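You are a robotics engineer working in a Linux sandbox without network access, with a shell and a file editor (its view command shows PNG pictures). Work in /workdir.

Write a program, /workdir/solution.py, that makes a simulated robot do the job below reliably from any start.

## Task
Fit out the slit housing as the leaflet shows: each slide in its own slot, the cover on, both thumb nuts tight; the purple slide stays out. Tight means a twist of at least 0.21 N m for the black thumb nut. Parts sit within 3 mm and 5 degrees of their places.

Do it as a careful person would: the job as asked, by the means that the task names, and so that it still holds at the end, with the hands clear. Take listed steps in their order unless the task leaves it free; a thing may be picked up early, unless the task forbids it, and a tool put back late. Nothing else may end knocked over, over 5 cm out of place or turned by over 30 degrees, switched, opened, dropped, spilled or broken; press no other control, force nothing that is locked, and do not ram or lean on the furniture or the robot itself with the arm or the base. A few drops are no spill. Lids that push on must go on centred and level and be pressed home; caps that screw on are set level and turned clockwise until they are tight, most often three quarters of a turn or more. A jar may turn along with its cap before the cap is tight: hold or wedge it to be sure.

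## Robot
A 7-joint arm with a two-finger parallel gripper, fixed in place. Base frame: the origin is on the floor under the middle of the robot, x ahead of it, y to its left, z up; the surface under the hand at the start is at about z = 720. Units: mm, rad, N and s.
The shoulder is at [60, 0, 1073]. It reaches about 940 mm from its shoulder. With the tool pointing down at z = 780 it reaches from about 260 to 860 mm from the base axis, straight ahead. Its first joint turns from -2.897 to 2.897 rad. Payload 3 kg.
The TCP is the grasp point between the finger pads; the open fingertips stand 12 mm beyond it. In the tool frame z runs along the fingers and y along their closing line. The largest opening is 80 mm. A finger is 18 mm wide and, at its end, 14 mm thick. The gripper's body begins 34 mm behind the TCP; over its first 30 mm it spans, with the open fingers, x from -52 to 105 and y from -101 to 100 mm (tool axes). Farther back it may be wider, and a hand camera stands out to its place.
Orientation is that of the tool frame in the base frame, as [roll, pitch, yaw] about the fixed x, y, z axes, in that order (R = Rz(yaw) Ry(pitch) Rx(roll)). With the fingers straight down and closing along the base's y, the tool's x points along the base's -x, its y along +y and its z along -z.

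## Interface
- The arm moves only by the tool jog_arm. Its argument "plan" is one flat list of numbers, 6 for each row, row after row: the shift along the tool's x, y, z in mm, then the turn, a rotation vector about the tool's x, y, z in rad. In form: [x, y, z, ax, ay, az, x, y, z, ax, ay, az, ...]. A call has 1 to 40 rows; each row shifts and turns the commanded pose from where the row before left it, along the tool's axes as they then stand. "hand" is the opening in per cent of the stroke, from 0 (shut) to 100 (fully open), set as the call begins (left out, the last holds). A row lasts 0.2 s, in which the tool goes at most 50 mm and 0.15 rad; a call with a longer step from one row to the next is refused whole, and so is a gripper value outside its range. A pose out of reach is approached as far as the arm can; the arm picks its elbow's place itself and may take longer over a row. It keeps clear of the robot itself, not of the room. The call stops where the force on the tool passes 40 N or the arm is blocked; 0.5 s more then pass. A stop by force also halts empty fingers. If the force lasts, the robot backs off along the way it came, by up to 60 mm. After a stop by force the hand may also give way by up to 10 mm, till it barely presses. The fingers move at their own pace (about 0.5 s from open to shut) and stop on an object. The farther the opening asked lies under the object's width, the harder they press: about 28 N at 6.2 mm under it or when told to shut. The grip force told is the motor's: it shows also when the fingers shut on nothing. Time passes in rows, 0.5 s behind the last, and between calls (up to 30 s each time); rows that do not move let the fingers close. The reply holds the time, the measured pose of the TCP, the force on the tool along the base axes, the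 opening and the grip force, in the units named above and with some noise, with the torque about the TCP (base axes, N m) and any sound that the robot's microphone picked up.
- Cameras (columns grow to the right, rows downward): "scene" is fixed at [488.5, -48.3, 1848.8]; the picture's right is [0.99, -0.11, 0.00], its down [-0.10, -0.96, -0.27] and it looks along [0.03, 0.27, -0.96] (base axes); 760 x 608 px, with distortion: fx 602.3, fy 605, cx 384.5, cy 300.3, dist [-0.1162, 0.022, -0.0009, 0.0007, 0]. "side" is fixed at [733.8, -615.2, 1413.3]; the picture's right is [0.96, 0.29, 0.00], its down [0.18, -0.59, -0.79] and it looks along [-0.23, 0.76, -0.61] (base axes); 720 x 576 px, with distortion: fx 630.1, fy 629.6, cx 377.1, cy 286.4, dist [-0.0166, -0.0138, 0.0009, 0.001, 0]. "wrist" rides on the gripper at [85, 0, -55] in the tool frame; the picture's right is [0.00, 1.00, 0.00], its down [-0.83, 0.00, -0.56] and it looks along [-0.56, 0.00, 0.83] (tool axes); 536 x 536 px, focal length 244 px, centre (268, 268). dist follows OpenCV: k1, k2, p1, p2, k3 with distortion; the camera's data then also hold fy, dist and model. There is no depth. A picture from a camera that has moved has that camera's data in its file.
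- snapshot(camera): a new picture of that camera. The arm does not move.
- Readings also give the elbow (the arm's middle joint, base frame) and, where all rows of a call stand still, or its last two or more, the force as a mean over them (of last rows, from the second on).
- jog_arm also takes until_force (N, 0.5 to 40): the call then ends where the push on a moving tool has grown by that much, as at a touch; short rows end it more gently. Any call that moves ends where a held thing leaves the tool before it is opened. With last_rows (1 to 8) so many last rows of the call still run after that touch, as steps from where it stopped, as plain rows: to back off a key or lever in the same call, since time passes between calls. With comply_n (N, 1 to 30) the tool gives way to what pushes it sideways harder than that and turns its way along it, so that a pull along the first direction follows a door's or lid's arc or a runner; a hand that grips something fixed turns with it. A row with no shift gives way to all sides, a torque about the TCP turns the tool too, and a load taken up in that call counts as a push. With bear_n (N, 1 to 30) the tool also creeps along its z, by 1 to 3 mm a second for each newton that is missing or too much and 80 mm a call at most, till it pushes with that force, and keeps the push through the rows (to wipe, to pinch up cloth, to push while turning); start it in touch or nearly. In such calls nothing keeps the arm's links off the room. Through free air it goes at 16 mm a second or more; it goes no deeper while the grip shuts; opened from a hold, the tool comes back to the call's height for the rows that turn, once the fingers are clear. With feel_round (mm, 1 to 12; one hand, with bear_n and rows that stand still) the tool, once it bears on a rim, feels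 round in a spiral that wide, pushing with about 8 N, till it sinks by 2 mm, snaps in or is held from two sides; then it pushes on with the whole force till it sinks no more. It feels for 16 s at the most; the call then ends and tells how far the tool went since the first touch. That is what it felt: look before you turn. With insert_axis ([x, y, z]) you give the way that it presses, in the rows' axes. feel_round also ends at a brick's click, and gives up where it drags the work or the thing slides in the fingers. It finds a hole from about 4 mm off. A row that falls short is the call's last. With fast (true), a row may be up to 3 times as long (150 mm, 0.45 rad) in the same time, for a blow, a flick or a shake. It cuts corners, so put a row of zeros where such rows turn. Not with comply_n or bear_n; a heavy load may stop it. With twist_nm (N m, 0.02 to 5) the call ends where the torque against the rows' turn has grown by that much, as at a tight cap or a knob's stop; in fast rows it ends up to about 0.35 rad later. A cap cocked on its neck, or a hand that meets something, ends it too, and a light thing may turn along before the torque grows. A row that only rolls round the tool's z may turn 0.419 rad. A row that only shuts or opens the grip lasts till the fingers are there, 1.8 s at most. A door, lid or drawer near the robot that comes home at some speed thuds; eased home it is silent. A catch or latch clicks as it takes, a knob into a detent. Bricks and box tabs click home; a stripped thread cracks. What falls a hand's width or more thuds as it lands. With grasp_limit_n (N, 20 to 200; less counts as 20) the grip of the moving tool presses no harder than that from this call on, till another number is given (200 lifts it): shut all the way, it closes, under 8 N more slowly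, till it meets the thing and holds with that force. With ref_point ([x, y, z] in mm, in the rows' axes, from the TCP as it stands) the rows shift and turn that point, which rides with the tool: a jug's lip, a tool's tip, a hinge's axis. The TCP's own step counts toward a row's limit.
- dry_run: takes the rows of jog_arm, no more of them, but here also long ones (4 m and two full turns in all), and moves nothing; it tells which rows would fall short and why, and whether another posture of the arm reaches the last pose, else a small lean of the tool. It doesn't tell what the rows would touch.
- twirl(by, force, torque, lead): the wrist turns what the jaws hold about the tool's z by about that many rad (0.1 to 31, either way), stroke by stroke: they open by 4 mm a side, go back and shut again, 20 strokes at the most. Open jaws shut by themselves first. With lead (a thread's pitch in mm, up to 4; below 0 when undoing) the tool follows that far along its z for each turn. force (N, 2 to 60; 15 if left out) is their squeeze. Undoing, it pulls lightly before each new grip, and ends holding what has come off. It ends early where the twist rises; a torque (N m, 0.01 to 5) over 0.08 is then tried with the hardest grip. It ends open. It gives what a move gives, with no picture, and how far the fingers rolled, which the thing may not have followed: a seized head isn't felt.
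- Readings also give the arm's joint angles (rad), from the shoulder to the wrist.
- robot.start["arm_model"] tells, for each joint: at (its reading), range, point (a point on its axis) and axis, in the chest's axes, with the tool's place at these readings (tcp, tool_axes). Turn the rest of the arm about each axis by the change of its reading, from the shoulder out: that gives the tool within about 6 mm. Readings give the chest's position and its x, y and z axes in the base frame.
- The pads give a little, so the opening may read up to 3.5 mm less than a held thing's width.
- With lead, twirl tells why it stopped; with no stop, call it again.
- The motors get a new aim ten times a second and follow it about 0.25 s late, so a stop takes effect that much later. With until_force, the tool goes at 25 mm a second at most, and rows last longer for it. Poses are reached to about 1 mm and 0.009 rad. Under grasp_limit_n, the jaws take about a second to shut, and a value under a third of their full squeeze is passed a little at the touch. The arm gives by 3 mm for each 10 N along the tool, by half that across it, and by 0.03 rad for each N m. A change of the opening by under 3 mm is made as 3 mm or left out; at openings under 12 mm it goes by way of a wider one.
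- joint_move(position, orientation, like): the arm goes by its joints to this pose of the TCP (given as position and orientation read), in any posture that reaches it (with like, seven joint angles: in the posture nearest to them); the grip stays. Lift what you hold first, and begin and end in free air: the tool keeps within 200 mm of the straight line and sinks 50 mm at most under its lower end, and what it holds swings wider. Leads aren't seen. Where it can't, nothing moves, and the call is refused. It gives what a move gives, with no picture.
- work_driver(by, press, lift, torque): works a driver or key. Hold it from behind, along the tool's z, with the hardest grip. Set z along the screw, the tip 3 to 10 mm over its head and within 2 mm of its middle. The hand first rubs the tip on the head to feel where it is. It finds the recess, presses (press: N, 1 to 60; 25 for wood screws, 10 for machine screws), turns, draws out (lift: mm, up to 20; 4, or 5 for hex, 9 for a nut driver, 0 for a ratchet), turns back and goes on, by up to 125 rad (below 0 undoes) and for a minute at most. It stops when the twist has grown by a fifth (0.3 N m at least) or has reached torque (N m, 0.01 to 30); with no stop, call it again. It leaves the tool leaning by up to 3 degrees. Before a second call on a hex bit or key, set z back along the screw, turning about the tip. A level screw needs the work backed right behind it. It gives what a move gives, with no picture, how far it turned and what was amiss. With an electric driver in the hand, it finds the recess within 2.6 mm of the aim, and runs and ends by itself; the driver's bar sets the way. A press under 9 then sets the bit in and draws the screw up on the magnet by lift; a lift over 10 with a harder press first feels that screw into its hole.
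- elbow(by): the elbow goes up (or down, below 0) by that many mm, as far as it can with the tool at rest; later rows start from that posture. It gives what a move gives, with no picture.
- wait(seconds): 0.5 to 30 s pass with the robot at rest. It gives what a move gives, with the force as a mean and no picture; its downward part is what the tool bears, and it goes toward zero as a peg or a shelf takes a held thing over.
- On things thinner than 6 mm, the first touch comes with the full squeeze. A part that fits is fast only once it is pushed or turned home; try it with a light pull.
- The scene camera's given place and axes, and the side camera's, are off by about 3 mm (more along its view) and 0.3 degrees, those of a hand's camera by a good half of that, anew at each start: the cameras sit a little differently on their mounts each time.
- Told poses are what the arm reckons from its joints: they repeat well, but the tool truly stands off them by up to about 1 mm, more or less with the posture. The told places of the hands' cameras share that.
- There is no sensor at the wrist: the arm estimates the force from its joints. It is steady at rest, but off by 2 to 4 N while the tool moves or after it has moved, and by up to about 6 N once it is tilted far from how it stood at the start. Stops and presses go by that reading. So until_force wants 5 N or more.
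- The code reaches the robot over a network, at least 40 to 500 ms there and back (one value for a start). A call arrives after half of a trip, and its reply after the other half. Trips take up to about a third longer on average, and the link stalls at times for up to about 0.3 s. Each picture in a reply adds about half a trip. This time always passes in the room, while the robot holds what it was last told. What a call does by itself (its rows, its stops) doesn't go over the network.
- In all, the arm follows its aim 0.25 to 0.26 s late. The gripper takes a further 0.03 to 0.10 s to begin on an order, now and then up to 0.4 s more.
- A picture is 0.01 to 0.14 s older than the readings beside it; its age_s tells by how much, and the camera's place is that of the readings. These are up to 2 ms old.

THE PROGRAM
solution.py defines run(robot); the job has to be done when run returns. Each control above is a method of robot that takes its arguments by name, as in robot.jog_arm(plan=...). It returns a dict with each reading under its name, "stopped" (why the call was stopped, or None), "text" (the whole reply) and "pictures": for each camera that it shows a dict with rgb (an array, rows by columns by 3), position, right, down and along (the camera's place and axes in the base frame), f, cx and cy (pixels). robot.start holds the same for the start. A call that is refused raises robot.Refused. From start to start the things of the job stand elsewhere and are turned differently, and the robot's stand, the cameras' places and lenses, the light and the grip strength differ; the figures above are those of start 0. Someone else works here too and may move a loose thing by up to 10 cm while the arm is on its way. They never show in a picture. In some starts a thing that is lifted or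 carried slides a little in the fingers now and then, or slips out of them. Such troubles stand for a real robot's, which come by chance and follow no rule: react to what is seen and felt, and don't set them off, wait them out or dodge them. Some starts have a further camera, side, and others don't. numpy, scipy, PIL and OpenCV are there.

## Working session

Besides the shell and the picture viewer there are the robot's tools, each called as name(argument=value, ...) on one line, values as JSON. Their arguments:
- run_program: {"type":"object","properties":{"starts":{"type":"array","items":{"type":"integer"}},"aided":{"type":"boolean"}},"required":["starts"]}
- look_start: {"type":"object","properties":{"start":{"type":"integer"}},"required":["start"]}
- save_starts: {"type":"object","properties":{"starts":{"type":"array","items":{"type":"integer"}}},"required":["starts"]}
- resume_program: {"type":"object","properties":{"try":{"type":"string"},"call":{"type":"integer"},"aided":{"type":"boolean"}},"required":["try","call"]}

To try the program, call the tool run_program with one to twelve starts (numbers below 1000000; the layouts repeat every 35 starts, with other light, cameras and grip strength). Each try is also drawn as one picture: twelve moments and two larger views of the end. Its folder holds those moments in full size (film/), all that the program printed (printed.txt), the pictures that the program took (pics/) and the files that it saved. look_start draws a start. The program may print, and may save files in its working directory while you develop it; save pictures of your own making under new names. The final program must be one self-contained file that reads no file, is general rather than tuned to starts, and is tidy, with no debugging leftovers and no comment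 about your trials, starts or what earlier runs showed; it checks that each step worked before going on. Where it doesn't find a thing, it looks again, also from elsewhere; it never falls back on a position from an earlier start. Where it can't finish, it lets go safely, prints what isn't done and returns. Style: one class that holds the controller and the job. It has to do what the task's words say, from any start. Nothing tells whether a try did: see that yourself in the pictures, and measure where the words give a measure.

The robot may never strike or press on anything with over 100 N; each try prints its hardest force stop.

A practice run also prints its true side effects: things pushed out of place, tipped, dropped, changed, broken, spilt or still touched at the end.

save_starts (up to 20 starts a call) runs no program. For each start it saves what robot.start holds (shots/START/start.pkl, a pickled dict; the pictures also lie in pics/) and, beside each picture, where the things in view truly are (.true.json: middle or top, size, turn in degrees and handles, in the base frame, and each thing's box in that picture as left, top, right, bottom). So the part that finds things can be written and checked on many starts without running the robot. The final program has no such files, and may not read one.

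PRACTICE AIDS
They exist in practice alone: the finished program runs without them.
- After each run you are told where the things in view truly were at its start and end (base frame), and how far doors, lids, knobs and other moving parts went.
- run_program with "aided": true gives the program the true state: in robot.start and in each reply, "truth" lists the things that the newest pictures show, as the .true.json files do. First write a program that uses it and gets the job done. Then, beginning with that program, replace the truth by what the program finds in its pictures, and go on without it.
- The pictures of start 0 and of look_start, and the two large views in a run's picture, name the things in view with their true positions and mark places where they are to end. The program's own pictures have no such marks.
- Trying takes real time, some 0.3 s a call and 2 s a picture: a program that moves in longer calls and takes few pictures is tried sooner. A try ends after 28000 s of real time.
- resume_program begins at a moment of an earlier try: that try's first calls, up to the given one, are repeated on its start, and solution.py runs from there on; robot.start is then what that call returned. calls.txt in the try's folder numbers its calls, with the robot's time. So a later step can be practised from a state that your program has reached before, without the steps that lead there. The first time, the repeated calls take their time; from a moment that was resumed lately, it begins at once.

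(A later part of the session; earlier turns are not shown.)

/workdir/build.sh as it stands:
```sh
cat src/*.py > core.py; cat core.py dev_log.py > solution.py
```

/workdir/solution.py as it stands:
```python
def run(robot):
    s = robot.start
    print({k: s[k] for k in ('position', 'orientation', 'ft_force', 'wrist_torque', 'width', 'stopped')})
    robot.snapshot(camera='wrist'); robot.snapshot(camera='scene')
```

resume_program(try="067_start108", call=510)

```text
start 108: the program ran to its end; ended at 774 s after 2 calls; force stops 0; side effects: none; picture: runs/071_start108/film.png
truly, at the start (base frame, mm): yellow attenuator slide middle [352.0, 240.0, 725.0], turned 140.0 degrees; green nickel filter slide middle [151.0, 388.0, 725.0], turned -61.0 degrees; red divergence slit slide middle [265.0, 584.0, 725.0], turned 27.0 degrees; blue beam mask slide middle [310.0, 303.0, 727.0], turned 45.0 degrees; white scatter slit slide middle [239.0, 320.0, 725.0], turned -90.0 degrees; brass foil cassette middle [38.0, 527.0, 749.0], turned 54.0 degrees; brass foil cassette middle [359.0, 585.0, 749.0], turned -147.0 degrees; slotted cover middle [741.0, 107.0, 737.0], turned 56.0 degrees; black thumb nut middle [447.0, 169.0, 733.0], turned 111.0 degrees; black thumb nut middle [391.0, 194.0, 733.0], turned -48.0 degrees; purple pinhole slide middle [180.0, 520.0, 759.0], turned -45.0 degrees; slide block middle [191.0, 509.0, 736.0], turned -45.0 degrees
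truly, at the end (base frame, mm): yellow attenuator slide middle [373.0, 328.0, 766.0], turned 135.0 degrees; green nickel filter slide middle [390.0, 311.0, 766.0], turned 135.0 degrees; red divergence slit slide middle [407.0, 294.0, 766.0], turned 135.0 degrees; blue beam mask slide middle [424.0, 277.0, 766.0], turned 135.0 degrees; white scatter slit slide middle [452.0, 248.0, 790.0], turned 135.0 degrees; brass foil cassette middle [349.0, 350.0, 766.0], turned -45.0 degrees; brass foil cassette middle [464.0, 236.0, 766.0], turned -45.0 degrees; slotted cover middle [407.0, 294.0, 790.0], turned -45.0 degrees; black thumb nut middle [447.0, 169.0, 733.0], turned 111.0 degrees; black thumb nut middle [391.0, 194.0, 733.0], turned -48.0 degrees; leaflet middle [560.0, 389.0, 853.0], turned -47.0 degrees; slide block middle [191.0, 509.0, 736.0], turned -45.0 degrees; purple pinhole slide middle [180.0, 520.0, 759.0], turned -45.0 degrees; cover rest middle [740.0, 107.0, 727.0], turned -34.0 degrees
{'position': [406.5, 294.5, 836.7], 'orientation': [3.141, 0.004, 2.354], 'ft_force': [0.0, -0.8, 1.4], 'wrist_torque': [0.16, -0.16, 0.03], 'width': 67.8, 'stopped': None}
```

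```bash
cd /workdir && sed -n '430,460p' runs/067_start108/calls.txt | awk '{printf "%s:%.1f%s ", $1,$2-p,substr($4,1,3); p=$2}'; python3 -c "
import cv2,numpy as np
d='runs/067_start108/pics/'
a=[cv2.imread(d+n+'_wrist.png') for n in ('534','550','557')]
cv2.imwrite('v/a.png',np.hstack(a))"
```

```text
430:668.0sna 431:0.9jog 432:3.0jog 433:0.8jog 434:0.9jog 435:0.8jog 436:2.2jog 437:1.4jog 438:2.1jog 439:1.6jog 440:2.2jog 441:1.6jog 442:0.1sna 443:1.7joi 444:1.4joi 445:1.5joi 446:1.5joi 447:1.4joi 448:1.5joi 449:0.1sna 450:2.5jog 451:0.8jog 452:0.9jog 453:0.8jog 454:3.4jog 455:0.1sna 456:1.5jog 457:1.5jog 458:1.9joi 459:1.5joi 460:1.5joi 
```

View /workdir/v/a.png

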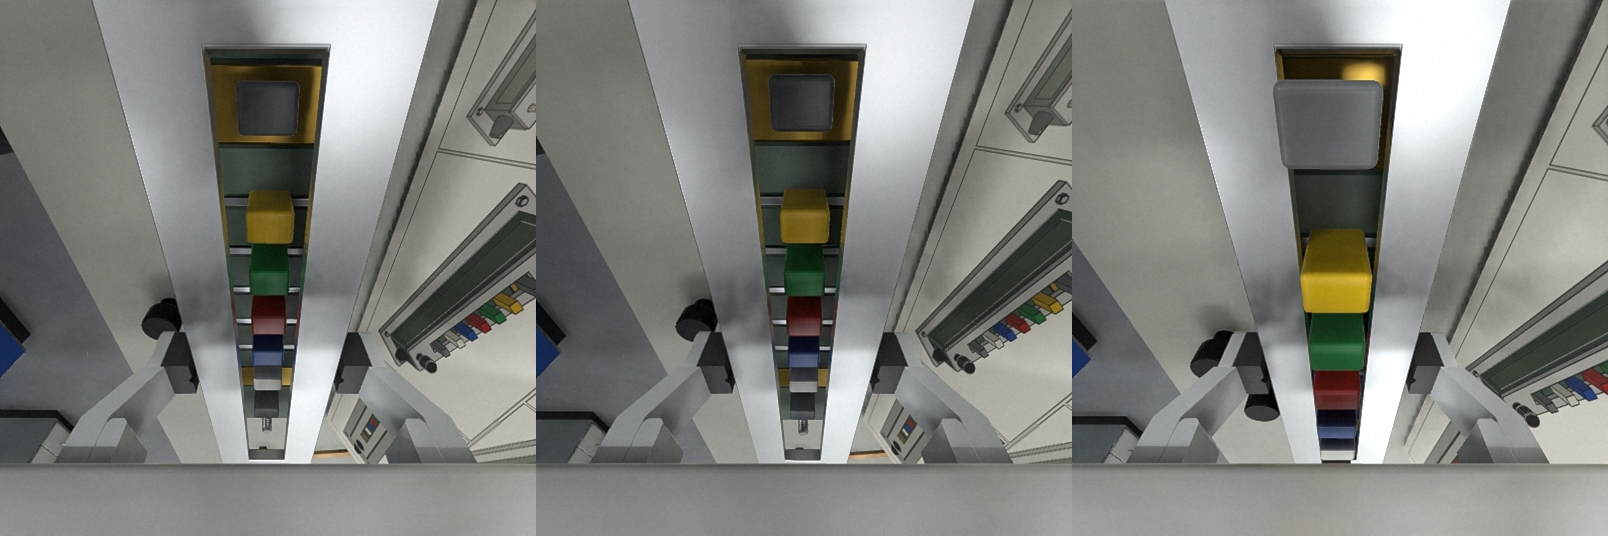

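```bash
cd /workdir && sh build.sh
```

```text
(no output)
```

run_program(starts=[109,117,118,119,120,121,122,123,124,125,126,127])

```text
start 109: the program ran to its end; ended at 1446 s after 709 calls; force stops 0; side effects: none; picture: runs/072_start109/film.png
truly, at the start (base frame, mm): yellow attenuator slide middle [318.0, 607.0, 728.0], turned -135.0 degrees; green nickel filter slide middle [316.0, 802.0, 725.0], turned -59.0 degrees; red divergence slit slide middle [33.0, 722.0, 725.0], turned 109.0 degrees; blue beam mask slide middle [222.0, 780.0, 725.0], turned 124.0 degrees; white scatter slit slide middle [219.0, 528.0, 728.0], turned 10.0 degrees; brass foil cassette middle [160.0, 566.0, 749.0], turned 173.0 degrees; brass foil cassette middle [274.0, 680.0, 749.0], turned 11.0 degrees; slotted cover middle [682.0, 303.0, 737.0], turned 41.0 degrees; black thumb nut middle [502.0, 423.0, 733.0], turned 57.0 degrees; black thumb nut middle [405.0, 343.0, 733.0], turned 3.0 degrees; cover rest middle [682.0, 303.0, 727.0], turned -49.0 degrees; leaflet middle [529.0, 586.0, 853.0], turned -45.0 degrees
truly, at the end (base frame, mm): yellow attenuator slide middle [338.0, 504.0, 766.0], turned 135.0 degrees; green nickel filter slide middle [354.0, 487.0, 766.0], turned -45.0 degrees; red divergence slit slide middle [372.0, 470.0, 766.0], turned 135.0 degrees; blue beam mask slide middle [388.0, 453.0, 766.0], turned 135.0 degrees; white scatter slit slide middle [405.0, 437.0, 766.0], turned 135.0 degrees; brass foil cassette middle [313.0, 528.0, 766.0], turned 135.0 degrees; brass foil cassette middle [428.0, 413.0, 766.0], turned 135.0 degrees; slotted cover middle [372.0, 470.0, 773.0], turned -45.0 degrees; black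 thumb nut middle [462.0, 380.0, 789.0], turned -2.0 degrees; black thumb nut middle [281.0, 561.0, 789.0], turned 35.0 degrees; leaflet middle [529.0, 586.0, 853.0], turned -45.0 degrees; purple pinhole slide middle [126.0, 715.0, 759.0], turned -44.0 degrees; slide block middle [138.0, 704.0, 736.0], turned -44.0 degrees
Setback: the blue slipped out of the fingers.
The slit housing is fitted out.

start 117: the program ran to its end; ended at 1373 s after 696 calls; force stops 1, the hardest at 54 N; side effects: none; picture: runs/072_start117/film.png
truly, at the start (base frame, mm): yellow attenuator slide middle [420.0, -193.0, 728.0], turned -159.0 degrees; green nickel filter slide middle [718.0, 168.0, 725.0], turned -100.0 degrees; red divergence slit slide middle [621.0, 201.0, 725.0], turned -42.0 degrees; blue beam mask slide middle [550.0, 294.0, 725.0], turned 152.0 degrees; white scatter slit slide middle [624.0, 113.0, 725.0], turned -162.0 degrees; brass foil cassette middle [402.0, -143.0, 749.0], turned -12.0 degrees; brass foil cassette middle [397.0, 164.0, 749.0], turned 154.0 degrees; slotted cover middle [531.0, -555.0, 737.0], turned 0.0 degrees; black thumb nut middle [491.0, -374.0, 733.0], turned -117.0 degrees; black thumb nut middle [489.0, -479.0, 733.0], turned -96.0 degrees; purple pinhole slide middle [495.0, 141.0, 759.0], turned -90.0 degrees; slide block middle [495.0, 125.0, 736.0], turned -90.0 degrees
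truly, at the end (base frame, mm): yellow attenuator slide middle [495.0, -132.0, 766.0], turned -90.0 degrees; green nickel filter slide middle [495.0, -156.0, 766.0], turned 90.0 degrees; red divergence slit slide middle [495.0, -180.0, 766.0], turned 90.0 degrees; blue beam mask slide middle [495.0, -204.0, 766.0], turned 89.0 degrees; white scatter slit slide middle [496.0, -228.0, 766.0], turned 90.0 degrees; brass foil cassette middle [495.0, -261.0, 766.0], turned -90.0 degrees; brass foil cassette middle [494.0, -99.0, 766.0], turned 90.0 degrees; slotted cover middle [495.0, -180.0, 773.0], turned 90.0 degrees; black thumb nut middle [495.0, -52.0, 789.0], turned -51.0 degrees; black thumb nut middle [495.0, -308.0, 789.0], turned -12.0 degrees; leaflet middle [677.0, -185.0, 853.0], turned -89.0 degrees; purple pinhole slide middle [495.0, 141.0, 759.0], turned -90.0 degrees; slide block middle [495.0, 125.0, 736.0], turned -90.0 degrees
Setback: the fingers missed the second cassette.
Setback: the white slipped out of the fingers.
The slit housing is fitted out.

start 118: the program ran to its end; ended at 1423 s after 727 calls; force stops 0; side effects: none; picture: runs/072_start118/film.png
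truly, at the start (base frame, mm): yellow attenuator slide middle [358.0, 357.0, 729.0], turned -69.0 degrees; green nickel filter slide middle [174.0, 572.0, 725.0], turned -148.0 degrees; red divergence slit slide middle [452.0, 227.0, 728.0], turned 45.0 degrees; blue beam mask slide middle [412.0, 448.0, 725.0], turned -65.0 degrees; white scatter slit slide middle [347.0, 277.0, 725.0], turned 8.0 degrees; brass foil cassette middle [435.0, 594.0, 749.0], turned -43.0 degrees; brass foil cassette middle [195.0, 434.0, 749.0], turned 18.0 degrees; slotted cover middle [813.0, 50.0, 737.0], turned 63.0 degrees; black thumb nut middle [646.0, 105.0, 733.0], turned 140.0 degrees; black thumb nut middle [555.0, 93.0, 733.0], turned -4.0 degrees; purple pinhole slide middle [286.0, 485.0, 759.0], turned -45.0 degrees; slide block middle [297.0, 474.0, 736.0], turned -45.0 degrees; leaflet middle [671.0, 374.0, 853.0], turned -45.0 degrees
truly, at the end (base frame, mm): yellow attenuator slide middle [479.0, 292.0, 766.0], turned 135.0 degrees; green nickel filter slide middle [495.0, 275.0, 766.0], turned 136.0 degrees; red divergence slit slide middle [513.0, 258.0, 766.0], turned 135.0 degrees; blue beam mask slide middle [529.0, 241.0, 766.0], turned 135.0 degrees; white scatter slit slide middle [546.0, 224.0, 766.0], turned 135.0 degrees; brass foil cassette middle [570.0, 201.0, 766.0], turned -45.0 degrees; brass foil cassette middle [455.0, 315.0, 766.0], turned -45.0 degrees; slotted cover middle [513.0, 259.0, 773.0], turned 135.0 degrees; black thumb nut middle [603.0, 168.0, 789.0], turned -163.0 degrees; black thumb nut middle [422.0, 349.0, 789.0], turned 43.0 degrees; leaflet middle [671.0, 374.0, 853.0], turned -45.0 degrees; purple pinhole slide middle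 [286.0, 485.0, 759.0], turned -45.0 degrees; slide block middle [297.0, 474.0, 736.0], turned -45.0 degrees
Setback: the yellow slipped out of the fingers.
Setback: the blue slipped out of the fingers.
Setback: the blue slipped out of the fingers.
The slit housing is fitted out.

start 119: the program ran to its end; ended at 1353 s after 672 calls; force stops 0; side effects: none; picture: runs/072_start119/film.png
truly, at the start (base frame, mm): yellow attenuator slide middle [402.0, 574.0, 725.0], turned 128.0 degrees; green nickel filter slide middle [426.0, 332.0, 728.0], turned 45.0 degrees; red divergence slit slide middle [428.0, 666.0, 725.0], turned 129.0 degrees; blue beam mask slide middle [288.0, 665.0, 725.0], turned 142.0 degrees; white scatter slit slide middle [435.0, 251.0, 725.0], turned 177.0 degrees; brass foil cassette middle [244.0, 474.0, 749.0], turned -80.0 degrees; brass foil cassette middle [479.0, 609.0, 749.0], turned -67.0 degrees; slotted cover middle [823.0, 169.0, 737.0], turned 56.0 degrees; black thumb nut middle [538.0, 171.0, 733.0], turned -5.0 degrees; black thumb nut middle [626.0, 137.0, 733.0], turned -27.0 degrees; purple pinhole slide middle [286.0, 556.0, 759.0], turned -45.0 degrees; slide block middle [297.0, 544.0, 736.0], turned -45.0 degrees
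truly, at the end (base frame, mm): yellow attenuator slide middle [479.0, 363.0, 766.0], turned -45.0 degrees; green nickel filter slide middle [496.0, 346.0, 766.0], turned -45.0 degrees; red divergence slit slide middle [513.0, 328.0, 766.0], turned 135.0 degrees; blue beam mask slide middle [529.0, 312.0, 766.0], turned 135.0 degrees; white scatter slit slide middle [547.0, 295.0, 766.0], turned 135.0 degrees; brass foil cassette middle [455.0, 386.0, 766.0], turned -45.0 degrees; brass foil cassette middle [570.0, 271.0, 766.0], turned 135.0 degrees; slotted cover middle [512.0, 330.0, 773.0], turned 135.0 degrees; black thumb nut middle [422.0, 419.0, 789.0], turned 6.0 degrees; black thumb nut middle [603.0, 238.0, 789.0], turned -44.0 degrees; leaflet middle [645.0, 428.0, 853.0], turned -44.0 degrees; purple pinhole slide middle [286.0, 556.0, 759.0], turned -45.0 degrees; slide block middle [297.0, 544.0, 736.0], turned -45.0 degrees
Setback: the yellow slipped out of the fingers.
The slit housing is fitted out.

start 120: the program ran to its end; ended at 1568 s after 692 calls; force stops 0; side effects: none; picture: runs/072_start120/film.png
truly, at the start (base frame, mm): yellow attenuator slide middle [573.0, -452.0, 725.0], turned 82.0 degrees; green nickel filter slide middle [525.0, -251.0, 725.0], turned 58.0 degrees; red divergence slit slide middle [337.0, -489.0, 728.0], turned -45.0 degrees; blue beam mask slide middle [488.0, -308.0, 725.0], turned -83.0 degrees; white scatter slit slide middle [468.0, -404.0, 728.0], turned -125.0 degrees; brass foil cassette middle [713.0, -302.0, 749.0], turned -107.0 degrees; brass foil cassette middle [601.0, -207.0, 749.0], turned -95.0 degrees; slotted cover middle [121.0, -824.0, 737.0], turned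 -67.0 degrees; black thumb nut middle [238.0, -523.0, 733.0], turned 122.0 degrees; black thumb nut middle [207.0, -612.0, 733.0], turned 121.0 degrees; purple pinhole slide middle [591.0, -321.0, 759.0], turned -135.0 degrees; slide block middle [580.0, -332.0, 736.0], turned -135.0 degrees
truly, at the end (base frame, mm): yellow attenuator slide middle [399.0, -514.0, 766.0], turned -135.0 degrees; green nickel filter slide middle [381.0, -531.0, 766.0], turned 45.0 degrees; red divergence slit slide middle [364.0, -548.0, 766.0], turned 45.0 degrees; blue beam mask slide middle [347.0, -565.0, 766.0], turned 45.0 degrees; white scatter slit slide middle [330.0, -582.0, 766.0], turned 45.0 degrees; brass foil cassette middle [422.0, -491.0, 766.0], turned -135.0 degrees; brass foil cassette middle [307.0, -606.0, 766.0], turned 45.0 degrees; slotted cover middle [364.0, -549.0, 773.0], turned 45.0 degrees; black thumb nut middle [455.0, -458.0, 789.0], turned 23.0 degrees; black thumb nut middle [274.0, -639.0, 789.0], turned -165.0 degrees; leaflet middle [467.0, -701.0, 853.0], turned -132.0 degrees; purple pinhole slide middle [591.0, -321.0, 759.0], turned -135.0 degrees; slide block middle [580.0, -332.0, 736.0], turned -135.0 degrees
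The slit housing is fitted out.

start 121: the program ran to its end; ended at 1699 s after 667 calls; force stops 0; side effects: none; picture: runs/072_start121/film.png
truly, at the start (base frame, mm): yellow attenuator slide middle [510.0, 584.0, 725.0], turned -113.0 degrees; green nickel filter slide middle [323.0, 378.0, 725.0], turned -171.0 degrees; red divergence slit slide middle [545.0, 181.0, 725.0], turned 89.0 degrees; blue beam mask slide middle [467.0, 485.0, 725.0], turned 96.0 degrees; white scatter slit slide middle [288.0, 441.0, 725.0], turned -38.0 degrees; brass foil cassette middle [501.0, 662.0, 749.0], turned -35.0 degrees; brass foil cassette middle [379.0, 340.0, 749.0], turned 177.0 degrees; slotted cover middle [862.0, 123.0, 737.0], turned 47.0 degrees; black thumb nut middle [659.0, 88.0, 733.0], turned 16.0 degrees; black thumb nut middle [580.0, 71.0, 733.0], turned -80.0 degrees; purple pinhole slide middle [356.0, 485.0, 759.0], turned -45.0 degrees; slide block middle [368.0, 474.0, 736.0], turned -45.0 degrees; leaflet middle [701.0, 386.0, 853.0], turned -46.0 degrees
truly, at the end (base frame, mm): yellow attenuator slide middle [550.0, 292.0, 766.0], turned -45.0 degrees; green nickel filter slide middle [567.0, 275.0, 766.0], turned 135.0 degrees; red divergence slit slide middle [583.0, 258.0, 766.0], turned 135.0 degrees; blue beam mask slide middle [600.0, 241.0, 766.0], turned -45.0 degrees; white scatter slit slide middle [617.0, 224.0, 766.0], turned 135.0 degrees; brass foil cassette middle [525.0, 316.0, 766.0], turned -45.0 degrees; brass foil cassette middle [641.0, 201.0, 766.0], turned 135.0 degrees; slotted cover middle [583.0, 258.0, 773.0], turned 135.0 degrees; black thumb nut middle [674.0, 168.0, 789.0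], turned 85.0 degrees; black thumb nut middle [493.0, 349.0, 789.0], turned -46.0 degrees; leaflet middle [701.0, 386.0, 853.0], turned -46.0 degrees; purple pinhole slide middle [356.0, 485.0, 759.0], turned -45.0 degrees; slide block middle [368.0, 474.0, 736.0], turned -45.0 degrees; cover rest middle [862.0, 123.0, 727.0], turned -43.0 degrees
The slit housing is fitted out.

start 122: the program ran to its end; ended at 1406 s after 629 calls; force stops 0; side effects: none; picture: runs/072_start122/film.png
truly, at the start (base frame, mm): yellow attenuator slide middle [268.0, 339.0, 725.0], turned 36.0 degrees; green nickel filter slide middle [395.0, 617.0, 725.0], turned 50.0 degrees; red divergence slit slide middle [401.0, 262.0, 725.0], turned 101.0 degrees; blue beam mask slide middle [158.0, 495.0, 725.0], turned 86.0 degrees; white scatter slit slide middle [304.0, 607.0, 725.0], turned -31.0 degrees; brass foil cassette middle [366.0, 522.0, 749.0], turned 141.0 degrees; brass foil cassette middle [115.0, 621.0, 749.0], turned 71.0 degrees; slotted cover middle [731.0, 73.0, 737.0], turned 52.0 degrees; black thumb nut middle [464.0, 170.0, 733.0], turned -67.0 degrees; black thumb nut middle [622.0, 109.0, 733.0], turned -175.0 degrees; leaflet middle [610.0, 411.0, 853.0], turned -48.0 degrees; purple pinhole slide middle [250.0, 520.0, 759.0], turned -45.0 degrees; slide block middle [262.0, 509.0, 736.0], turned -45.0 degrees
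truly, at the end (base frame, mm): yellow attenuator slide middle [444.0, 328.0, 766.0], turned -45.0 degrees; green nickel filter slide middle [461.0, 311.0, 766.0], turned -45.0 degrees; red divergence slit slide middle [477.0, 293.0, 766.0], turned 135.0 degrees; blue beam mask slide middle [494.0, 276.0, 766.0], turned 135.0 degrees; white scatter slit slide middle [511.0, 259.0, 766.0], turned 135.0 degrees; brass foil cassette middle [535.0, 237.0, 766.0], turned -45.0 degrees; brass foil cassette middle [419.0, 351.0, 766.0], turned -45.0 degrees; slotted cover middle [477.0, 294.0, 773.0], turned 135.0 degrees; black thumb nut middle [387.0, 384.0, 789.0], turned -21.0 degrees; black thumb nut middle [568.0, 203.0, 789.0], turned -165.0 degrees; leaflet middle [610.0, 411.0, 853.0], turned -48.0 degrees; purple pinhole slide middle [250.0, 520.0, 759.0], turned -45.0 degrees; slide block middle [262.0, 509.0, 736.0], turned -45.0 degrees; cover rest middle [731.0, 73.0, 727.0], turned -38.0 degrees
Setback: the second nut is not where it was.
The slit housing is fitted out.

start 123: the program ran to its end; ended at 1689 s after 665 calls; force stops 0; side effects: none; picture: runs/072_start123/film.png
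truly, at the start (base frame, mm): yellow attenuator slide middle [257.0, 359.0, 725.0], turned -125.0 degrees; green nickel filter slide middle [350.0, 492.0, 727.0], turned -45.0 degrees; red divergence slit slide middle [275.0, 702.0, 725.0], turned 85.0 degrees; blue beam mask slide middle [339.0, 626.0, 725.0], turned 47.0 degrees; white scatter slit slide middle [341.0, 312.0, 725.0], turned 140.0 degrees; brass foil cassette middle [223.0, 415.0, 749.0], turned -136.0 degrees; brass foil cassette middle [297.0, 285.0, 749.0], turned -133.0 degrees; slotted cover middle [724.0, 130.0, 737.0], turned 33.0 degrees; black thumb nut middle [551.0, 174.0, 733.0], turned -161.0 degrees; black thumb nut middle [452.0, 227.0, 733.0], turned 125.0 degrees; leaflet middle [600.0, 445.0, 853.0], turned -45.0 degrees; cover rest middle [724.0, 130.0, 727.0], turned -57.0 degrees
truly, at the end (base frame, mm): yellow attenuator slide middle [408.0, 363.0, 766.0], turned 135.0 degrees; green nickel filter slide middle [425.0, 346.0, 766.0], turned -45.0 degrees; red divergence slit slide middle [442.0, 329.0, 766.0], turned 135.0 degrees; blue beam mask slide middle [459.0, 312.0, 766.0], turned 135.0 degrees; white scatter slit slide middle [476.0, 295.0, 766.0], turned 135.0 degrees; brass foil cassette middle [384.0, 386.0, 766.0], turned -45.0 degrees; brass foil cassette middle [499.0, 271.0, 766.0], turned -45.0 degrees; slotted cover middle [442.0, 330.0, 773.0], turned 135.0 degrees; black thumb nut middle [532.0, 238.0, 789.0], turned 102.0 degrees; black thumb nut middle [351.0, 419.0, 789.0], turned -128.0 degrees; leaflet middle [600.0, 445.0, 853.0], turned -45.0 degrees; purple pinhole slide middle [215.0, 556.0, 759.0], turned -45.0 degrees; slide block middle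 [226.0, 545.0, 736.0], turned -45.0 degrees; cover rest middle [724.0, 130.0, 727.0], turned -57.0 degrees
The slit housing is fitted out.

start 124: the program ran to its end; ended at 1524 s after 687 calls; force stops 0; side effects: none; picture: runs/072_start124/film.png
truly, at the start (base frame, mm): yellow attenuator slide middle [380.0, 375.0, 728.0], turned 44.0 degrees; green nickel filter slide middle [286.0, 707.0, 725.0], turned 89.0 degrees; red divergence slit slide middle [111.0, 596.0, 725.0], turned 49.0 degrees; blue beam mask slide middle [115.0, 643.0, 725.0], turned -8.0 degrees; white scatter slit slide middle [329.0, 467.0, 727.0], turned -47.0 degrees; brass foil cassette middle [268.0, 450.0, 749.0], turned -44.0 degrees; brass foil cassette middle [181.0, 527.0, 749.0], turned 58.0 degrees; slotted cover middle [820.0, 191.0, 737.0], turned 29.0 degrees; black thumb nut middle [615.0, 175.0, 733.0], turned 51.0 degrees; black thumb nut middle [470.0, 243.0, 733.0], turned 96.0 degrees; leaflet middle [635.0, 480.0, 853.0], turned -45.0 degrees
truly, at the end (base frame, mm): yellow attenuator slide middle [443.0, 398.0, 766.0], turned -45.0 degrees; green nickel filter slide middle [460.0, 381.0, 766.0], turned -45.0 degrees; red divergence slit slide middle [477.0, 364.0, 766.0], turned 135.0 degrees; blue beam mask slide middle [494.0, 347.0, 766.0], turned 135.0 degrees; white scatter slit slide middle [511.0, 331.0, 766.0], turned 135.0 degrees; brass foil cassette middle [535.0, 307.0, 766.0], turned 135.0 degrees; brass foil cassette middle [420.0, 422.0, 766.0], turned -45.0 degrees; slotted cover middle [477.0, 364.0, 773.0], turned 135.0 degrees; black thumb nut middle [568.0, 274.0, 789.0], turned 125.0 degrees; black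 thumb nut middle [387.0, 455.0, 789.0], turned 103.0 degrees; leaflet middle [635.0, 480.0, 853.0], turned -45.0 degrees; purple pinhole slide middle [250.0, 591.0, 759.0], turned -45.0 degrees; slide block middle [262.0, 580.0, 736.0], turned -45.0 degrees
The slit housing is fitted out.

start 125: the program ran to its end; ended at 1475 s after 667 calls; force stops 0; side effects: none; picture: runs/072_start125/film.png
truly, at the start (base frame, mm): yellow attenuator slide middle [476.0, 279.0, 725.0], turned -17.0 degrees; green nickel filter slide middle [499.0, 505.0, 725.0], turned -125.0 degrees; red divergence slit slide middle [245.0, 656.0, 725.0], turned -9.0 degrees; blue beam mask slide middle [358.0, 376.0, 725.0], turned 69.0 degrees; white scatter slit slide middle [386.0, 721.0, 725.0], turned 42.0 degrees; brass foil cassette middle [587.0, 676.0, 749.0], turned 164.0 degrees; brass foil cassette middle [222.0, 572.0, 749.0], turned -90.0 degrees; slotted cover middle [918.0, 170.0, 737.0], turned 46.0 degrees; black thumb nut middle [617.0, 206.0, 733.0], turned 60.0 degrees; black thumb nut middle [759.0, 179.0, 733.0], turned -93.0 degrees; purple pinhole slide middle [356.0, 556.0, 759.0], turned -45.0 degrees; slide block middle [368.0, 545.0, 736.0], turned -45.0 degrees
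truly, at the end (base frame, mm): yellow attenuator slide middle [549.0, 363.0, 766.0], turned -45.0 degrees; green nickel filter slide middle [566.0, 346.0, 766.0], turned -45.0 degrees; red divergence slit slide middle [583.0, 329.0, 766.0], turned 135.0 degrees; blue beam mask slide middle [601.0, 312.0, 766.0], turned 135.0 degrees; white scatter slit slide middle [618.0, 295.0, 766.0], turned 135.0 degrees; brass foil cassette middle [641.0, 271.0, 766.0], turned 135.0 degrees; brass foil cassette middle [526.0, 387.0, 766.0], turned -45.0 degrees; slotted cover middle [585.0, 329.0, 773.0], turned 135.0 degrees; black thumb nut middle [493.0, 419.0, 789.0], turned 99.0 degrees; black thumb nut middle [674.0, 238.0, 789.0], turned 75.0 degrees; leaflet middle [741.0, 445.0, 853.0], turned -45.0 degrees; purple pinhole slide middle [356.0, 556.0, 759.0], turned -45.0 degrees; slide block middle [368.0, 545.0, 736.0], turned -45.0 degrees
The slit housing is fitted out.

start 126: the program ran to its end; ended at 1520 s after 628 calls; force stops 0; side effects: none; picture: runs/072_start126/film.png
truly, at the start (base frame, mm): yellow attenuator slide middle [384.0, 623.0, 725.0], turned 149.0 degrees; green nickel filter slide middle [336.0, 711.0, 725.0], turned -89.0 degrees; red divergence slit slide middle [255.0, 465.0, 725.0], turned 161.0 degrees; blue beam mask slide middle [207.0, 691.0, 725.0], turned 7.0 degrees; white scatter slit slide middle [417.0, 507.0, 725.0], turned 130.0 degrees; brass foil cassette middle [399.0, 748.0, 749.0], turned -174.0 degrees; brass foil cassette middle [512.0, 672.0, 749.0], turned -127.0 degrees; slotted cover middle [843.0, 130.0, 737.0], turned 31.0 degrees; black thumb nut middle [590.0, 151.0,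 733.0], turned 51.0 degrees; black thumb nut middle [628.0, 85.0, 733.0], turned -53.0 degrees; purple pinhole slide middle [285.0, 556.0, 759.0], turned -45.0 degrees; slide block middle [297.0, 544.0, 736.0], turned -45.0 degrees
truly, at the end (base frame, mm): yellow attenuator slide middle [478.0, 363.0, 766.0], turned 135.0 degrees; green nickel filter slide middle [495.0, 346.0, 766.0], turned -45.0 degrees; red divergence slit slide middle [513.0, 328.0, 766.0], turned 135.0 degrees; blue beam mask slide middle [530.0, 312.0, 766.0], turned 135.0 degrees; white scatter slit slide middle [547.0, 295.0, 766.0], turned 135.0 degrees; brass foil cassette middle [455.0, 386.0, 766.0], turned 135.0 degrees; brass foil cassette middle [570.0, 272.0, 766.0], turned -46.0 degrees; slotted cover middle [512.0, 328.0, 773.0], turned 135.0 degrees; black thumb nut middle [422.0, 419.0, 789.0], turned 98.0 degrees; black thumb nut middle [603.0, 238.0, 789.0], turned -17.0 degrees; leaflet middle [691.0, 414.0, 853.0], turned -46.0 degrees; purple pinhole slide middle [285.0, 556.0, 759.0], turned -45.0 degrees; slide block middle [297.0, 544.0, 736.0], turned -45.0 degrees
The slit housing is fitted out.

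start 127: the program ran to its end; ended at 1275 s after 610 calls; force stops 1, the hardest at 40 N; side effects: none; picture: runs/072_start127/film.png
truly, at the start (base frame, mm): yellow attenuator slide middle [482.0, 46.0, 727.0], turned 0.0 degrees; green nickel filter slide middle [607.0, 31.0, 728.0], turned -174.0 degrees; red divergence slit slide middle [647.0, 324.0, 725.0], turned -67.0 degrees; blue beam mask slide middle [443.0, 6.0, 725.0], turned 152.0 degrees; white scatter slit slide middle [463.0, 245.0, 725.0], turned 64.0 degrees; brass foil cassette middle [678.0, 160.0, 749.0], turned 166.0 degrees; brass foil cassette middle [457.0, 136.0, 749.0], turned -34.0 degrees; slotted cover middle [605.0, -439.0, 737.0], turned 15.0 degrees; black thumb nut middle [479.0, -129.0, 733.0], turned 74.0 degrees; black thumb nut middle [434.0, -236.0, 733.0], turned 35.0 degrees; purple pinhole slide middle [545.0, 241.0, 759.0], turned -90.0 degrees; slide block middle [545.0, 225.0, 736.0], turned -90.0 degrees
truly, at the end (base frame, mm): yellow attenuator slide middle [544.0, -32.0, 766.0], turned 90.0 degrees; green nickel filter slide middle [546.0, -56.0, 766.0], turned 90.0 degrees; red divergence slit slide middle [545.0, -80.0, 766.0], turned 90.0 degrees; blue beam mask slide middle [545.0, -104.0, 766.0], turned 90.0 degrees; white scatter slit slide middle [545.0, -128.0, 766.0], turned 90.0 degrees; brass foil cassette middle [546.0, 1.0, 766.0], turned -90.0 degrees; brass foil cassette middle [546.0, -161.0, 766.0], turned -90.0 degrees; slotted cover middle [545.0, -79.0, 773.0], turned 90.0 degrees; black thumb nut middle [545.0, 48.0, 789.0], turned 110.0 degrees; black thumb nut middle [545.0, -208.0, 789.0], turned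 152.0 degrees; leaflet middle [739.0, -110.0, 853.0], turned -90.0 degrees; purple pinhole slide middle [545.0, 241.0, 759.0], turned -90.0 degrees; slide block middle [545.0, 225.0, 736.0], turned -90.0 degrees
The slit housing is fitted out.
```

```bash
cd /workdir && python3 s.py 072
```

```text
072_start109 fcas:w12> scas:w16> yell:w24L2v yell:w16L28>e [185 SHOVED gree (-242.6,218.4,22.1) [-0.9 -0.5] 88 l] gree:w16L25>e red:w24L7v red:w16L53>f blue:w16L12 [320 blue SLIP] blue:w16L17v blue:w16L38>f whit:w16L47>fx cove:w54L15>fxx fnut:w27>f nosink t19 t17 t4 R t1s R snut:w27> nosink t19 t17 t2s R t4s R END 10 cpu 116s clock 1446s
072_start117 leaflet(7.3,85.2,-0.0)1 fcas:w12> scas:w12L5 [86 fingers missed second cassette] scas:w16L5>f yell:w16L55>fx gree:w16L2v gree:w16L53>f red:w16L2v red:w16L53>f blue:w16L48>f whit:w24L7 [370 white SLIP] whit:w24L6v whit:w16L43>f cove:w54L2> SITS0.66/0.66,1.8@485 fnut:w27> t21 t16s R t0s R snut:w27> nosink t20 t17 t1s R t5s R END 10 cpu 92s clock 1372s
072_start118 fcas:w12> scas:w12> yell:w24L8v yell:w16L28 [144 yellow SLIP] yell:w16L28>e gree:w16L48>f red:w16L2v red:w16L48>f blue:w24L7 [317 blue SLIP] blue:w16L28>e [346 thud, thud] [346 blue SLIP] blue:w16L44>fx whit:w16L18v whit:w16L38>f cove:w54> fnut:w27> t19 t17 t3s R t0s R snut:w27> t20 t17 t1s R t4 R END 10 cpu 99s clock 1423s
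072_start119 leaflet(25.7,66.8,-0.0)1 fcas:w12> scas:w16L20>f yell:w16L2v yell:w16L43 [157 yellow SLIP] yell:w16L38>f gree:w24L2v gree:w16L43>fxx red:w16L2v red:w16L53>f blue:w16L43>f whit:w16L43>fx cove:w54L20>f fnut:w27> t19 t19s R t0s r snut:w27> t19 t17 t3s R t4 R END 10 cpu 93s clock 1353s
072_start120 leaflet(40.6,85.1,-0.0)3 fcas:w12> scas:w12> yell:w16L3v yell:w16L43>f gree:w16L28>e red:w24L3v red:w16L43>f blue:w40L2v blue:w16L38>f whit:w24L21v whit:w16L43 whit:w16L43>f cove:w54L25>f SITS0.65/0.67,1.4@474 fnut:w27> t19 t17 t9 R t0s R snut:w27> t20 t19 t4 R t2s r t4 R END 10 cpu 154s clock 1568s
072_start121 leaflet(-8.3,76.8,-0.0)-1 shut in ['red 9s red:w16L2v fcas:w12> scas:w12> yell:w24L7v yell:w16L43 yell:w16L43>f gree:w16L48>f red:w16L53>f [286 SHOVED blue (-193.5,65.2,15.8) [-1. -0.] 84 lean] blue:w16L2v blue:w16L48>f whit:w16L22v whit:w16L43 whit:w16L43>f cove:w54L30>f fnut:w27> t17 t17 t5s R t2s R snut:w27> t18 t17 t6 R t0s R END 10 cpu 137s clock 1698s
072_start122 leaflet(5.4,80.2,-0.0)-3 fcas:w12> scas:w12> yell:w16L38>f gree:w24L7v gree:w16L48>f red:w16L7v red:w16L53>f blue:w40L2v blue:w16L48>f whit:w16L33>f cove:w54> fnut:w27> t19 t17 t4 R t0s R snut:w27 [500 second nut is not where it was] snut:w27> nosink t17 t17 t3s R t0s R END 10 cpu 71s clock 1406s
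072_start123 fcas:w12> scas:w12>f yell:w16L28>e gree:w16L7v gree:w16L28>e red:w16L4v red:w16L48>f blue:w24L7v blue:w16L43>f whit:w24L9v whit:w16L38>f cove:w54> SITS0.46/0.47,1.2@436 fnut:w27> nosink nosink t19 t17 t5 R t0s R snut:w27> t20 t17 t2s R t2s R END 10 cpu 92s clock 1688s
072_start124 find:whit=0.42@31 find:whit=0.32@66 fcas:w12> scas:w12> yell:w16L8v yell:w16L43>f gree:w16L2v gree:w16L48>f red:w16L2v red:w16L53>f blue:w16L2v blue:w16L48>f whit:w16L46>fxx cove:w54> fnut:w27> t18 t17 t6 R t0s R snut:w27> t18 t17 t6s R t1s R END 10 cpu 163s clock 1524s
072_start125 fcas:w12> scas:w16L34S16v scas:w12> yell:w16L2v yell:w16L43>f gree:w16L2v gree:w16L48>f red:w16L33>e blue:w16L2v blue:w16L48>f whit:w16L7v whit:w16L38>f cove:w54L40>f fnut:w27> t18 t17 t5s R t1s R snut:w27> t18 t17 t4s R t1s R END 10 cpu 98s clock 1474s
072_start126 leaflet(63.4,89.9,-0.0)-1 fcas:w12L10>f scas:w12L8S8v scas:w12> yell:w16L13v yell:w16L28>e gree:w16L48>f red:w16L18v red:w16L53>f blue:w16L28>e whit:w24L6v whit:w16L38 whit:w16L38>f cove:w54> SITS0.52/0.52,0.7@421 fnut:w27> nosink t19 t17 t3s R t1s R snut:w27> t18 t17 t8 R t4 R END 10 cpu 95s clock 1519s
072_start127 fcas:w16> scas:w12> yell:w24L15v yell:w16L28 yell:w16L28>e gree:w24L6v gree:w16L28 gree:w16L28>e red:w16L33>e blue:w16L48>f whit:w16L22v whit:w16L43>f cove:w54> fnut:w27> t19 t17 t2s R t4s R snut:w27> t18 t17 t5s R t0s R END 10 cpu 70s clock 1274s
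```

```bash
cd /workdir && for n in 117 127; do grep -n -B7 -A4 "limit" runs/072_start$n/dev.txt | cut -c1-200; echo; done; grep -h "sinks False" runs/072_*/dev.txt; grep -h -B1 -A1 "sinks False" runs/072_start109/dev.txt | cut -c1-160; grep -n -B3 -A3 "resists" runs/072_start119/dev.txt | cut -c1-140 | head -24
```

```text
25-[63]   caught True (-0.4,-0.4,-0.2|-0.2,0.0,-0.1)
26-[64]   grip 0.44/0.76 (0.1,-0.6,0.0|0.2,-0.1,-0.2) 
27-[64]   caught True (-1.1,-0.4,-0.2|-0.3,0.2,0.1)
28-[73]   housing 0.68/0.68 (-0.4,-0.0,0.5|-0.0,0.0,-0.0)
29-[73]  SITS fcas 0.72/0.72 -0.1
30-[73] PICK scas (-37.0,-92.8,48.0) w12 o26 lean5 cost0.7 slant0
31-[78]  confirm scas 0.75/0.75 moved 0.6 [ 0.6 -0.1 -0. ]
32:[85]   stop pick pick r 1: the force on the tool passed its limit at 54 N (the rea 766.7 0.04
33-[86] SETBACK the fingers missed the second cassette
34-[99]  find scas 0.71 (-37.0,-92.5,0.0) t0
35-[99]  looked round (-37.0,-92.2,17.0)
36-[99] PICK scas (-37.0,-92.5,48.0) w16 o30 lean5 cost0.5 slant0

136-[396]   caught True (-0.8,0.1,9.0|-0.1,-0.1,0.0)
137-[397]   grip 0.56/0.70 (-0.3,-0.0,-0.5|-0.2,-0.0,0.1) 
138-[397]   caught True (-0.6,0.1,9.6|0.1,-0.1,-0.1)
139-[408]   housing 0.54/0.54 (0.4,-0.7,-0.4|-0.0,-0.0,0.1)
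140-[408]  SITS cove 0.74/0.74 0.7
141-[408] PICK fnut (48.8,-68.0,19.2) w27 o41 lean0 cost0.3 slant0
142-[412]  confirm fnut 0.71/0.72 moved 1.5 [-1.5  0.2  0. ]
143:[419]   stop pick pick r 1: the force on the tool passed its limit at 40 N (the rea 740.5 0.18
144-[429]   lifted 0.3 27.1
145-[430]   grip 0.46/0.76 (0.1,0.1,0.3|-0.1,0.0,-0.0) 
146-[430] INSERT fnut lean0 cam-0.0 h0 cost0.0
147-[433]   housing 0.46/0.46 (0.0,-0.6,-0.1|0.0,0.0,-0.0)

[529]   sinks False [0.1, 0.0, -0.2] [0.1, -4.7, 10.0]
[629]   sinks False [0.1, -0.1, -0.2] [-6.0, 3.7, 5.8]
[610]   sinks False [0.0, -0.1, -0.3] [-7.0, 12.5, 10.9]
[546]   sinks False [0.2, -0.5, -0.1] [-5.0, 3.4, 8.4]
[470]   sinks False [-0.1, 0.2, -0.2] [4.8, 1.9, 7.8]
[477]   sinks False [-0.1, -0.9, -0.1] [2.6, 12.2, 5.4]
[454]   sinks False [0.0, 0.0, -0.4] [2.9, 0.6, 10.8]
[528]   stop feel insert r 12: touch 804.6 -0.04
[529]   sinks False [0.1, 0.0, -0.2] [0.1, -4.7, 10.0]
[531]   grip 0.43/0.74 (-0.0,-0.3,-0.1|0.1,-0.0,0.0) 
--
[628]   stop feel insert r 9: touch 803.0 0.04
[629]   sinks False [0.1, -0.1, -0.2] [-6.0, 3.7, 5.8]
[631]   grip 0.51/0.87 (0.1,0.0,0.4|-0.1,0.0,-0.0) 
168-[518]   housing 0.36/0.36 (-0.0,-0.2,-0.0|0.0,-0.0,0.0)
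169-[523]   twirl 31.0 18.85 7 798.5 43.0 None
170-[528]   twirl 23.3 19.076 8 798.4 42.7 the twist at the wrist rose to the torque asked for
171:[535]   stop resists new r 36: the torque grew by the amount asked 800.8 0.16
172:[535]   resists True 0.16
173-[541]   twirl 4.2 0.035 2 800.8 42.8 the twist at the wrist rose to the torque asked for
174:[548]   resists False 0.03
175-[564]   tight True
176-[573]   housing 0.70/0.70 (-0.4,-0.4,-0.1|0.0,-0.0,0.1)
177-[573]  SITS fnut 0.75/0.75 -0.1
--
194-[616]   twirl 31.0 19.199 7 798.4 43.9 None
195-[621]   twirl 22.8 17.104 6 798.7 41.8 None
196-[626]   twirl 5.7 2.95 6 800.9 42.8 the twist at the wrist rose to the torque asked for
197:[633]   stop resists new r 30: the torque grew by the amount asked 801.6 0.12
198:[633]   resists True 0.12
199-[637]   twirl 4.0 3.997 3 801.1 41.4 None
200:[644]   stop resists new r 8: the torque grew by the amount asked 800.9 0.07
201:[644]   resists True 0.07
202-[660]   tight True
203-[669]   housing 0.53/0.53 (0.3,0.1,0.0|-0.0,0.0,-0.0)
204-[669]  SITS snut 0.78/0.78 -0.4
```

```bash
cd /workdir && grep -H "passed its limit" runs/0[3-7]*/dev.txt | grep -v SETBACK | sed 's/runs.//;s/.dev.txt//;s/the force on the tool passed its limit//' | cut -c1-100 | tail -32; grep -h -c PICK runs/0[3-7]*/dev.txt | paste -sd+ | bc; sed -n '78,86p' runs/072_start117/calls.txt | tr '\n' ' '; sed -n '412,420p' runs/072_start127/calls.txt | tr '\n' ' '; grep -h lifted runs/072_start1[12]7/dev.txt | awk '{printf "%s/%s ", $3,$4}'
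```

```text
033_start29:[666]   twirl 21.4 0.0 0 800.2 27.8  at 40 N (the readings are from after the stop); the
036_start31:[602]   twirl 22.5 0.0 0 800.0 27.0  at 40 N (the readings are from after the stop); the
040_start47:[390]   stop feel insert r 1:  at 40 N (the rea 833.1 -0.01
040_start47:[510]   stop feel insert r 2:  at 40 N (the rea 833.5 0.05
040_start47:[1437]   stop feel insert r 1:  at 40 N (the rea 833.5 0.08
040_start49:[704]   stop feel insert r 7:  at 40 N (the rea 808.8 -0.14
040_start55:[62]   stop put_down install r 1:  at 40 N (the rea 782.6 0.01
040_start56:[463]   stop feel insert r 12:  at 40 N (the re 799.4 0.03
041_start57:[94]   stop put_down install r 1:  at 40 N (the rea 782.5 0.01
041_start57:[443]   stop feel insert r 10:  at 108 N (the r 800.9 0.05
057_start57:[470]   stop feel insert r 10:  at 97 N (the re 800.6 0.02
072_start117:[85]   stop pick pick r 1:  at 54 N (the rea 766.7 0.04
072_start127:[419]   stop pick pick r 1:  at 40 N (the rea 740.5 0.18
78 125.4 s snapshot 79 126.3 s jog_arm 80 129.3 s jog_arm 81 130.1 s jog_arm 82 130.9 s jog_arm 83 131.7 s jog_arm 84 133.8 s jog_arm 85 134.7 s jog_arm 86 135.9 s jog_arm 412 618.2 s snapshot 413 619.1 s jog_arm 414 622.1 s jog_arm 415 622.9 s jog_arm 416 623.7 s jog_arm 417 624.5 s jog_arm 418 626.7 s jog_arm 419 627.5 s jog_arm 420 629.8 s jog_arm 23.1/12.0 22.8/16.0 23.4/15.4 23.4/15.3 23.5/15.5 22.9/15.4 22.7/15.6 22.8/15.5 23.3/23.0 22.8/15.5 23.0/53.7 22.8/28.0 23.1/28.0 31.6/15.8 31.5/12.0 31.8/22.8 31.7/15.1 31.9/22.9 31.5/15.1 32.4/15.1 31.9/15.4 31.7/15.1 32.3/15.4 32.0/53.8 0.3/27.1 31.8/27.8 bash: bc: command not found
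```

```bash
cd /workdir && cat > solution.py <<'EOF'
def run(robot):
    K = ('position', 'ft_force', 'wrist_torque', 'width', 'gripper_force', 'stopped')
    print(robot.start['joint angles'], robot.start['orientation'], [robot.start[k] for k in K])
    for i in range(5):
        for kw in (dict(hand=0.0, grasp_limit_n=32.0), dict(hand=26 / 0.8)):
            s = robot.jog_arm(plan=[0.0] * 18, **kw)
            if s['stopped'] or not kw['hand']: print([s[k] for k in K])
EOF
```

```text
(no output)
```

resume_program(try="072_start117", call=84)

```text
start 117: the program ran to its end; ended at 147 s after 10 calls; force stops 1, the hardest at 54 N; side effects: none; picture: runs/073_start117/film.png
truly, at the start (base frame, mm): yellow attenuator slide middle [420.0, -193.0, 728.0], turned -159.0 degrees; green nickel filter slide middle [718.0, 168.0, 725.0], turned -100.0 degrees; red divergence slit slide middle [621.0, 201.0, 725.0], turned -42.0 degrees; blue beam mask slide middle [550.0, 294.0, 725.0], turned 152.0 degrees; white scatter slit slide middle [624.0, 113.0, 725.0], turned -162.0 degrees; brass foil cassette middle [402.0, -143.0, 749.0], turned -12.0 degrees; brass foil cassette middle [397.0, 164.0, 749.0], turned 154.0 degrees; slotted cover middle [531.0, -555.0, 737.0], turned 0.0 degrees; black thumb nut middle [491.0, -374.0, 733.0], turned -117.0 degrees; black thumb nut middle [489.0, -479.0, 733.0], turned -96.0 degrees; purple pinhole slide middle [495.0, 141.0, 759.0], turned -90.0 degrees; slide block middle [495.0, 125.0, 736.0], turned -90.0 degrees
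truly, at the end (base frame, mm): yellow attenuator slide middle [420.0, -193.0, 728.0], turned -159.0 degrees; green nickel filter slide middle [718.0, 168.0, 725.0], turned -100.0 degrees; red divergence slit slide middle [621.0, 201.0, 725.0], turned -42.0 degrees; blue beam mask slide middle [550.0, 294.0, 725.0], turned 152.0 degrees; white scatter slit slide middle [624.0, 113.0, 725.0], turned -162.0 degrees; brass foil cassette middle [402.0, -143.0, 750.0], turned -12.0 degrees; brass foil cassette middle [494.0, -99.0, 766.0], turned 90.0 degrees; slotted cover middle [531.0, -555.0, 737.0], turned 0.0 degrees; black thumb nut middle [491.0, -374.0, 733.0], turned -117.0 degrees; black thumb nut middle [489.0, -479.0, 733.0], turned -96.0 degrees; leaflet middle [677.0, -185.0, 853.0], turned -89.0 degrees; slide block middle [495.0, 125.0, 736.0], turned -90.0 degrees; purple pinhole slide middle [495.0, 141.0, 759.0], turned -90.0 degrees; cover rest middle [531.0, -555.0, 727.0], turned -90.0 degrees
[-0.422, 0.304, 0.079, 2.737, 0.442, 0.129, 0.99] [-3.14, -0.08, 1.366] [[402.7, -143.7, 766.5], [-0.8, -0.1, 0.3], [-0.01, 0.09, -0.04], 25.9, 0.1, None]
[[401.9, -143.2, 766.6], [-1.3, 0.4, 3.4], [-0.13, 0.1, 0.04], 19.0, 0.1, 'stopped in row 1: the force on the tool passed its limit at 54 N (the readings are from after the stop); the commanded pose is now the measured one']
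[[401.9, -143.2, 766.6], [-1.0, -0.1, 0.1], [-0.07, 0.09, 0.05], 12.0, 23.0, None]
[[401.9, -143.2, 766.5], [-0.8, 0.7, 0.2], [-0.12, 0.12, 0.04], 12.0, 23.1, None]
[[402.1, -143.3, 766.7], [-0.6, 0.5, 0.3], [-0.16, 0.07, -0.03], 12.0, 22.9, None]
[[402.1, -143.3, 766.7], [-0.8, 0.7, 0.3], [-0.18, 0.08, -0.03], 12.0, 22.7, None]
```

```bash
cd /workdir && cat > solution.py <<'EOF'
def run(robot):
    K = ('position', 'ft_force', 'width', 'gripper_force', 'stopped')
    for kw in ({}, dict(hand=22.8 / 0.8), dict(hand=19.6 / 0.8), dict(hand=16.4 / 0.8), dict(hand=13.2 / 0.8), dict(hand=0.0, grasp_limit_n=32.0)):
        s = robot.jog_arm(plan=[0.0] * 18, **kw)
        print([s[k] for k in K])
EOF
```

```text
(no output)
```

resume_program(try="072_start117", call=84)

```text
start 117: the program ran to its end; ended at 141 s after 6 calls; force stops 0; side effects: op soller0 is still touched; picture: runs/074_start117/film.png
truly, at the start (base frame, mm): yellow attenuator slide middle [420.0, -193.0, 728.0], turned -159.0 degrees; green nickel filter slide middle [718.0, 168.0, 725.0], turned -100.0 degrees; red divergence slit slide middle [621.0, 201.0, 725.0], turned -42.0 degrees; blue beam mask slide middle [550.0, 294.0, 725.0], turned 152.0 degrees; white scatter slit slide middle [624.0, 113.0, 725.0], turned -162.0 degrees; brass foil cassette middle [402.0, -143.0, 749.0], turned -12.0 degrees; brass foil cassette middle [397.0, 164.0, 749.0], turned 154.0 degrees; slotted cover middle [531.0, -555.0, 737.0], turned 0.0 degrees; black thumb nut middle [491.0, -374.0, 733.0], turned -117.0 degrees; black thumb nut middle [489.0, -479.0, 733.0], turned -96.0 degrees; purple pinhole slide middle [495.0, 141.0, 759.0], turned -90.0 degrees; slide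 block middle [495.0, 125.0, 736.0], turned -90.0 degrees
truly, at the end (base frame, mm): yellow attenuator slide middle [420.0, -193.0, 728.0], turned -159.0 degrees; green nickel filter slide middle [718.0, 168.0, 725.0], turned -100.0 degrees; red divergence slit slide middle [621.0, 201.0, 725.0], turned -42.0 degrees; blue beam mask slide middle [550.0, 294.0, 725.0], turned 152.0 degrees; white scatter slit slide middle [624.0, 113.0, 725.0], turned -162.0 degrees; brass foil cassette middle [402.0, -143.0, 750.0], turned -12.0 degrees; brass foil cassette middle [494.0, -99.0, 766.0], turned 90.0 degrees; slotted cover middle [531.0, -555.0, 737.0], turned 0.0 degrees; black thumb nut middle [491.0, -374.0, 733.0], turned -117.0 degrees; black thumb nut middle [489.0, -479.0, 733.0], turned -96.0 degrees; leaflet middle [677.0, -185.0, 853.0], turned -89.0 degrees; slide block middle [495.0, 125.0, 736.0], turned -90.0 degrees; purple pinhole slide middle [495.0, 141.0, 759.0], turned -90.0 degrees; cover rest middle [531.0, -555.0, 727.0], turned -90.0 degrees
[[402.6, -143.7, 766.6], [-1.0, -0.3, 0.4], 25.9, 0.1, None]
[[402.6, -143.7, 766.6], [-1.0, 0.0, 0.5], 22.9, 0.1, None]
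[[402.5, -143.1, 766.9], [-0.7, -0.5, 0.7], 20.0, 0.0, 'stopped in row 3: the held thing left the tool; the commanded pose is now the measured one']
[[402.4, -143.3, 766.4], [-0.4, -0.6, 0.6], 16.0, 0.1, None]
[[402.4, -143.3, 766.4], [-0.7, -0.7, 0.4], 13.0, 0.3, None]
[[402.4, -143.3, 766.4], [-0.5, -0.1, 0.5], 12.0, 22.7, None]
```

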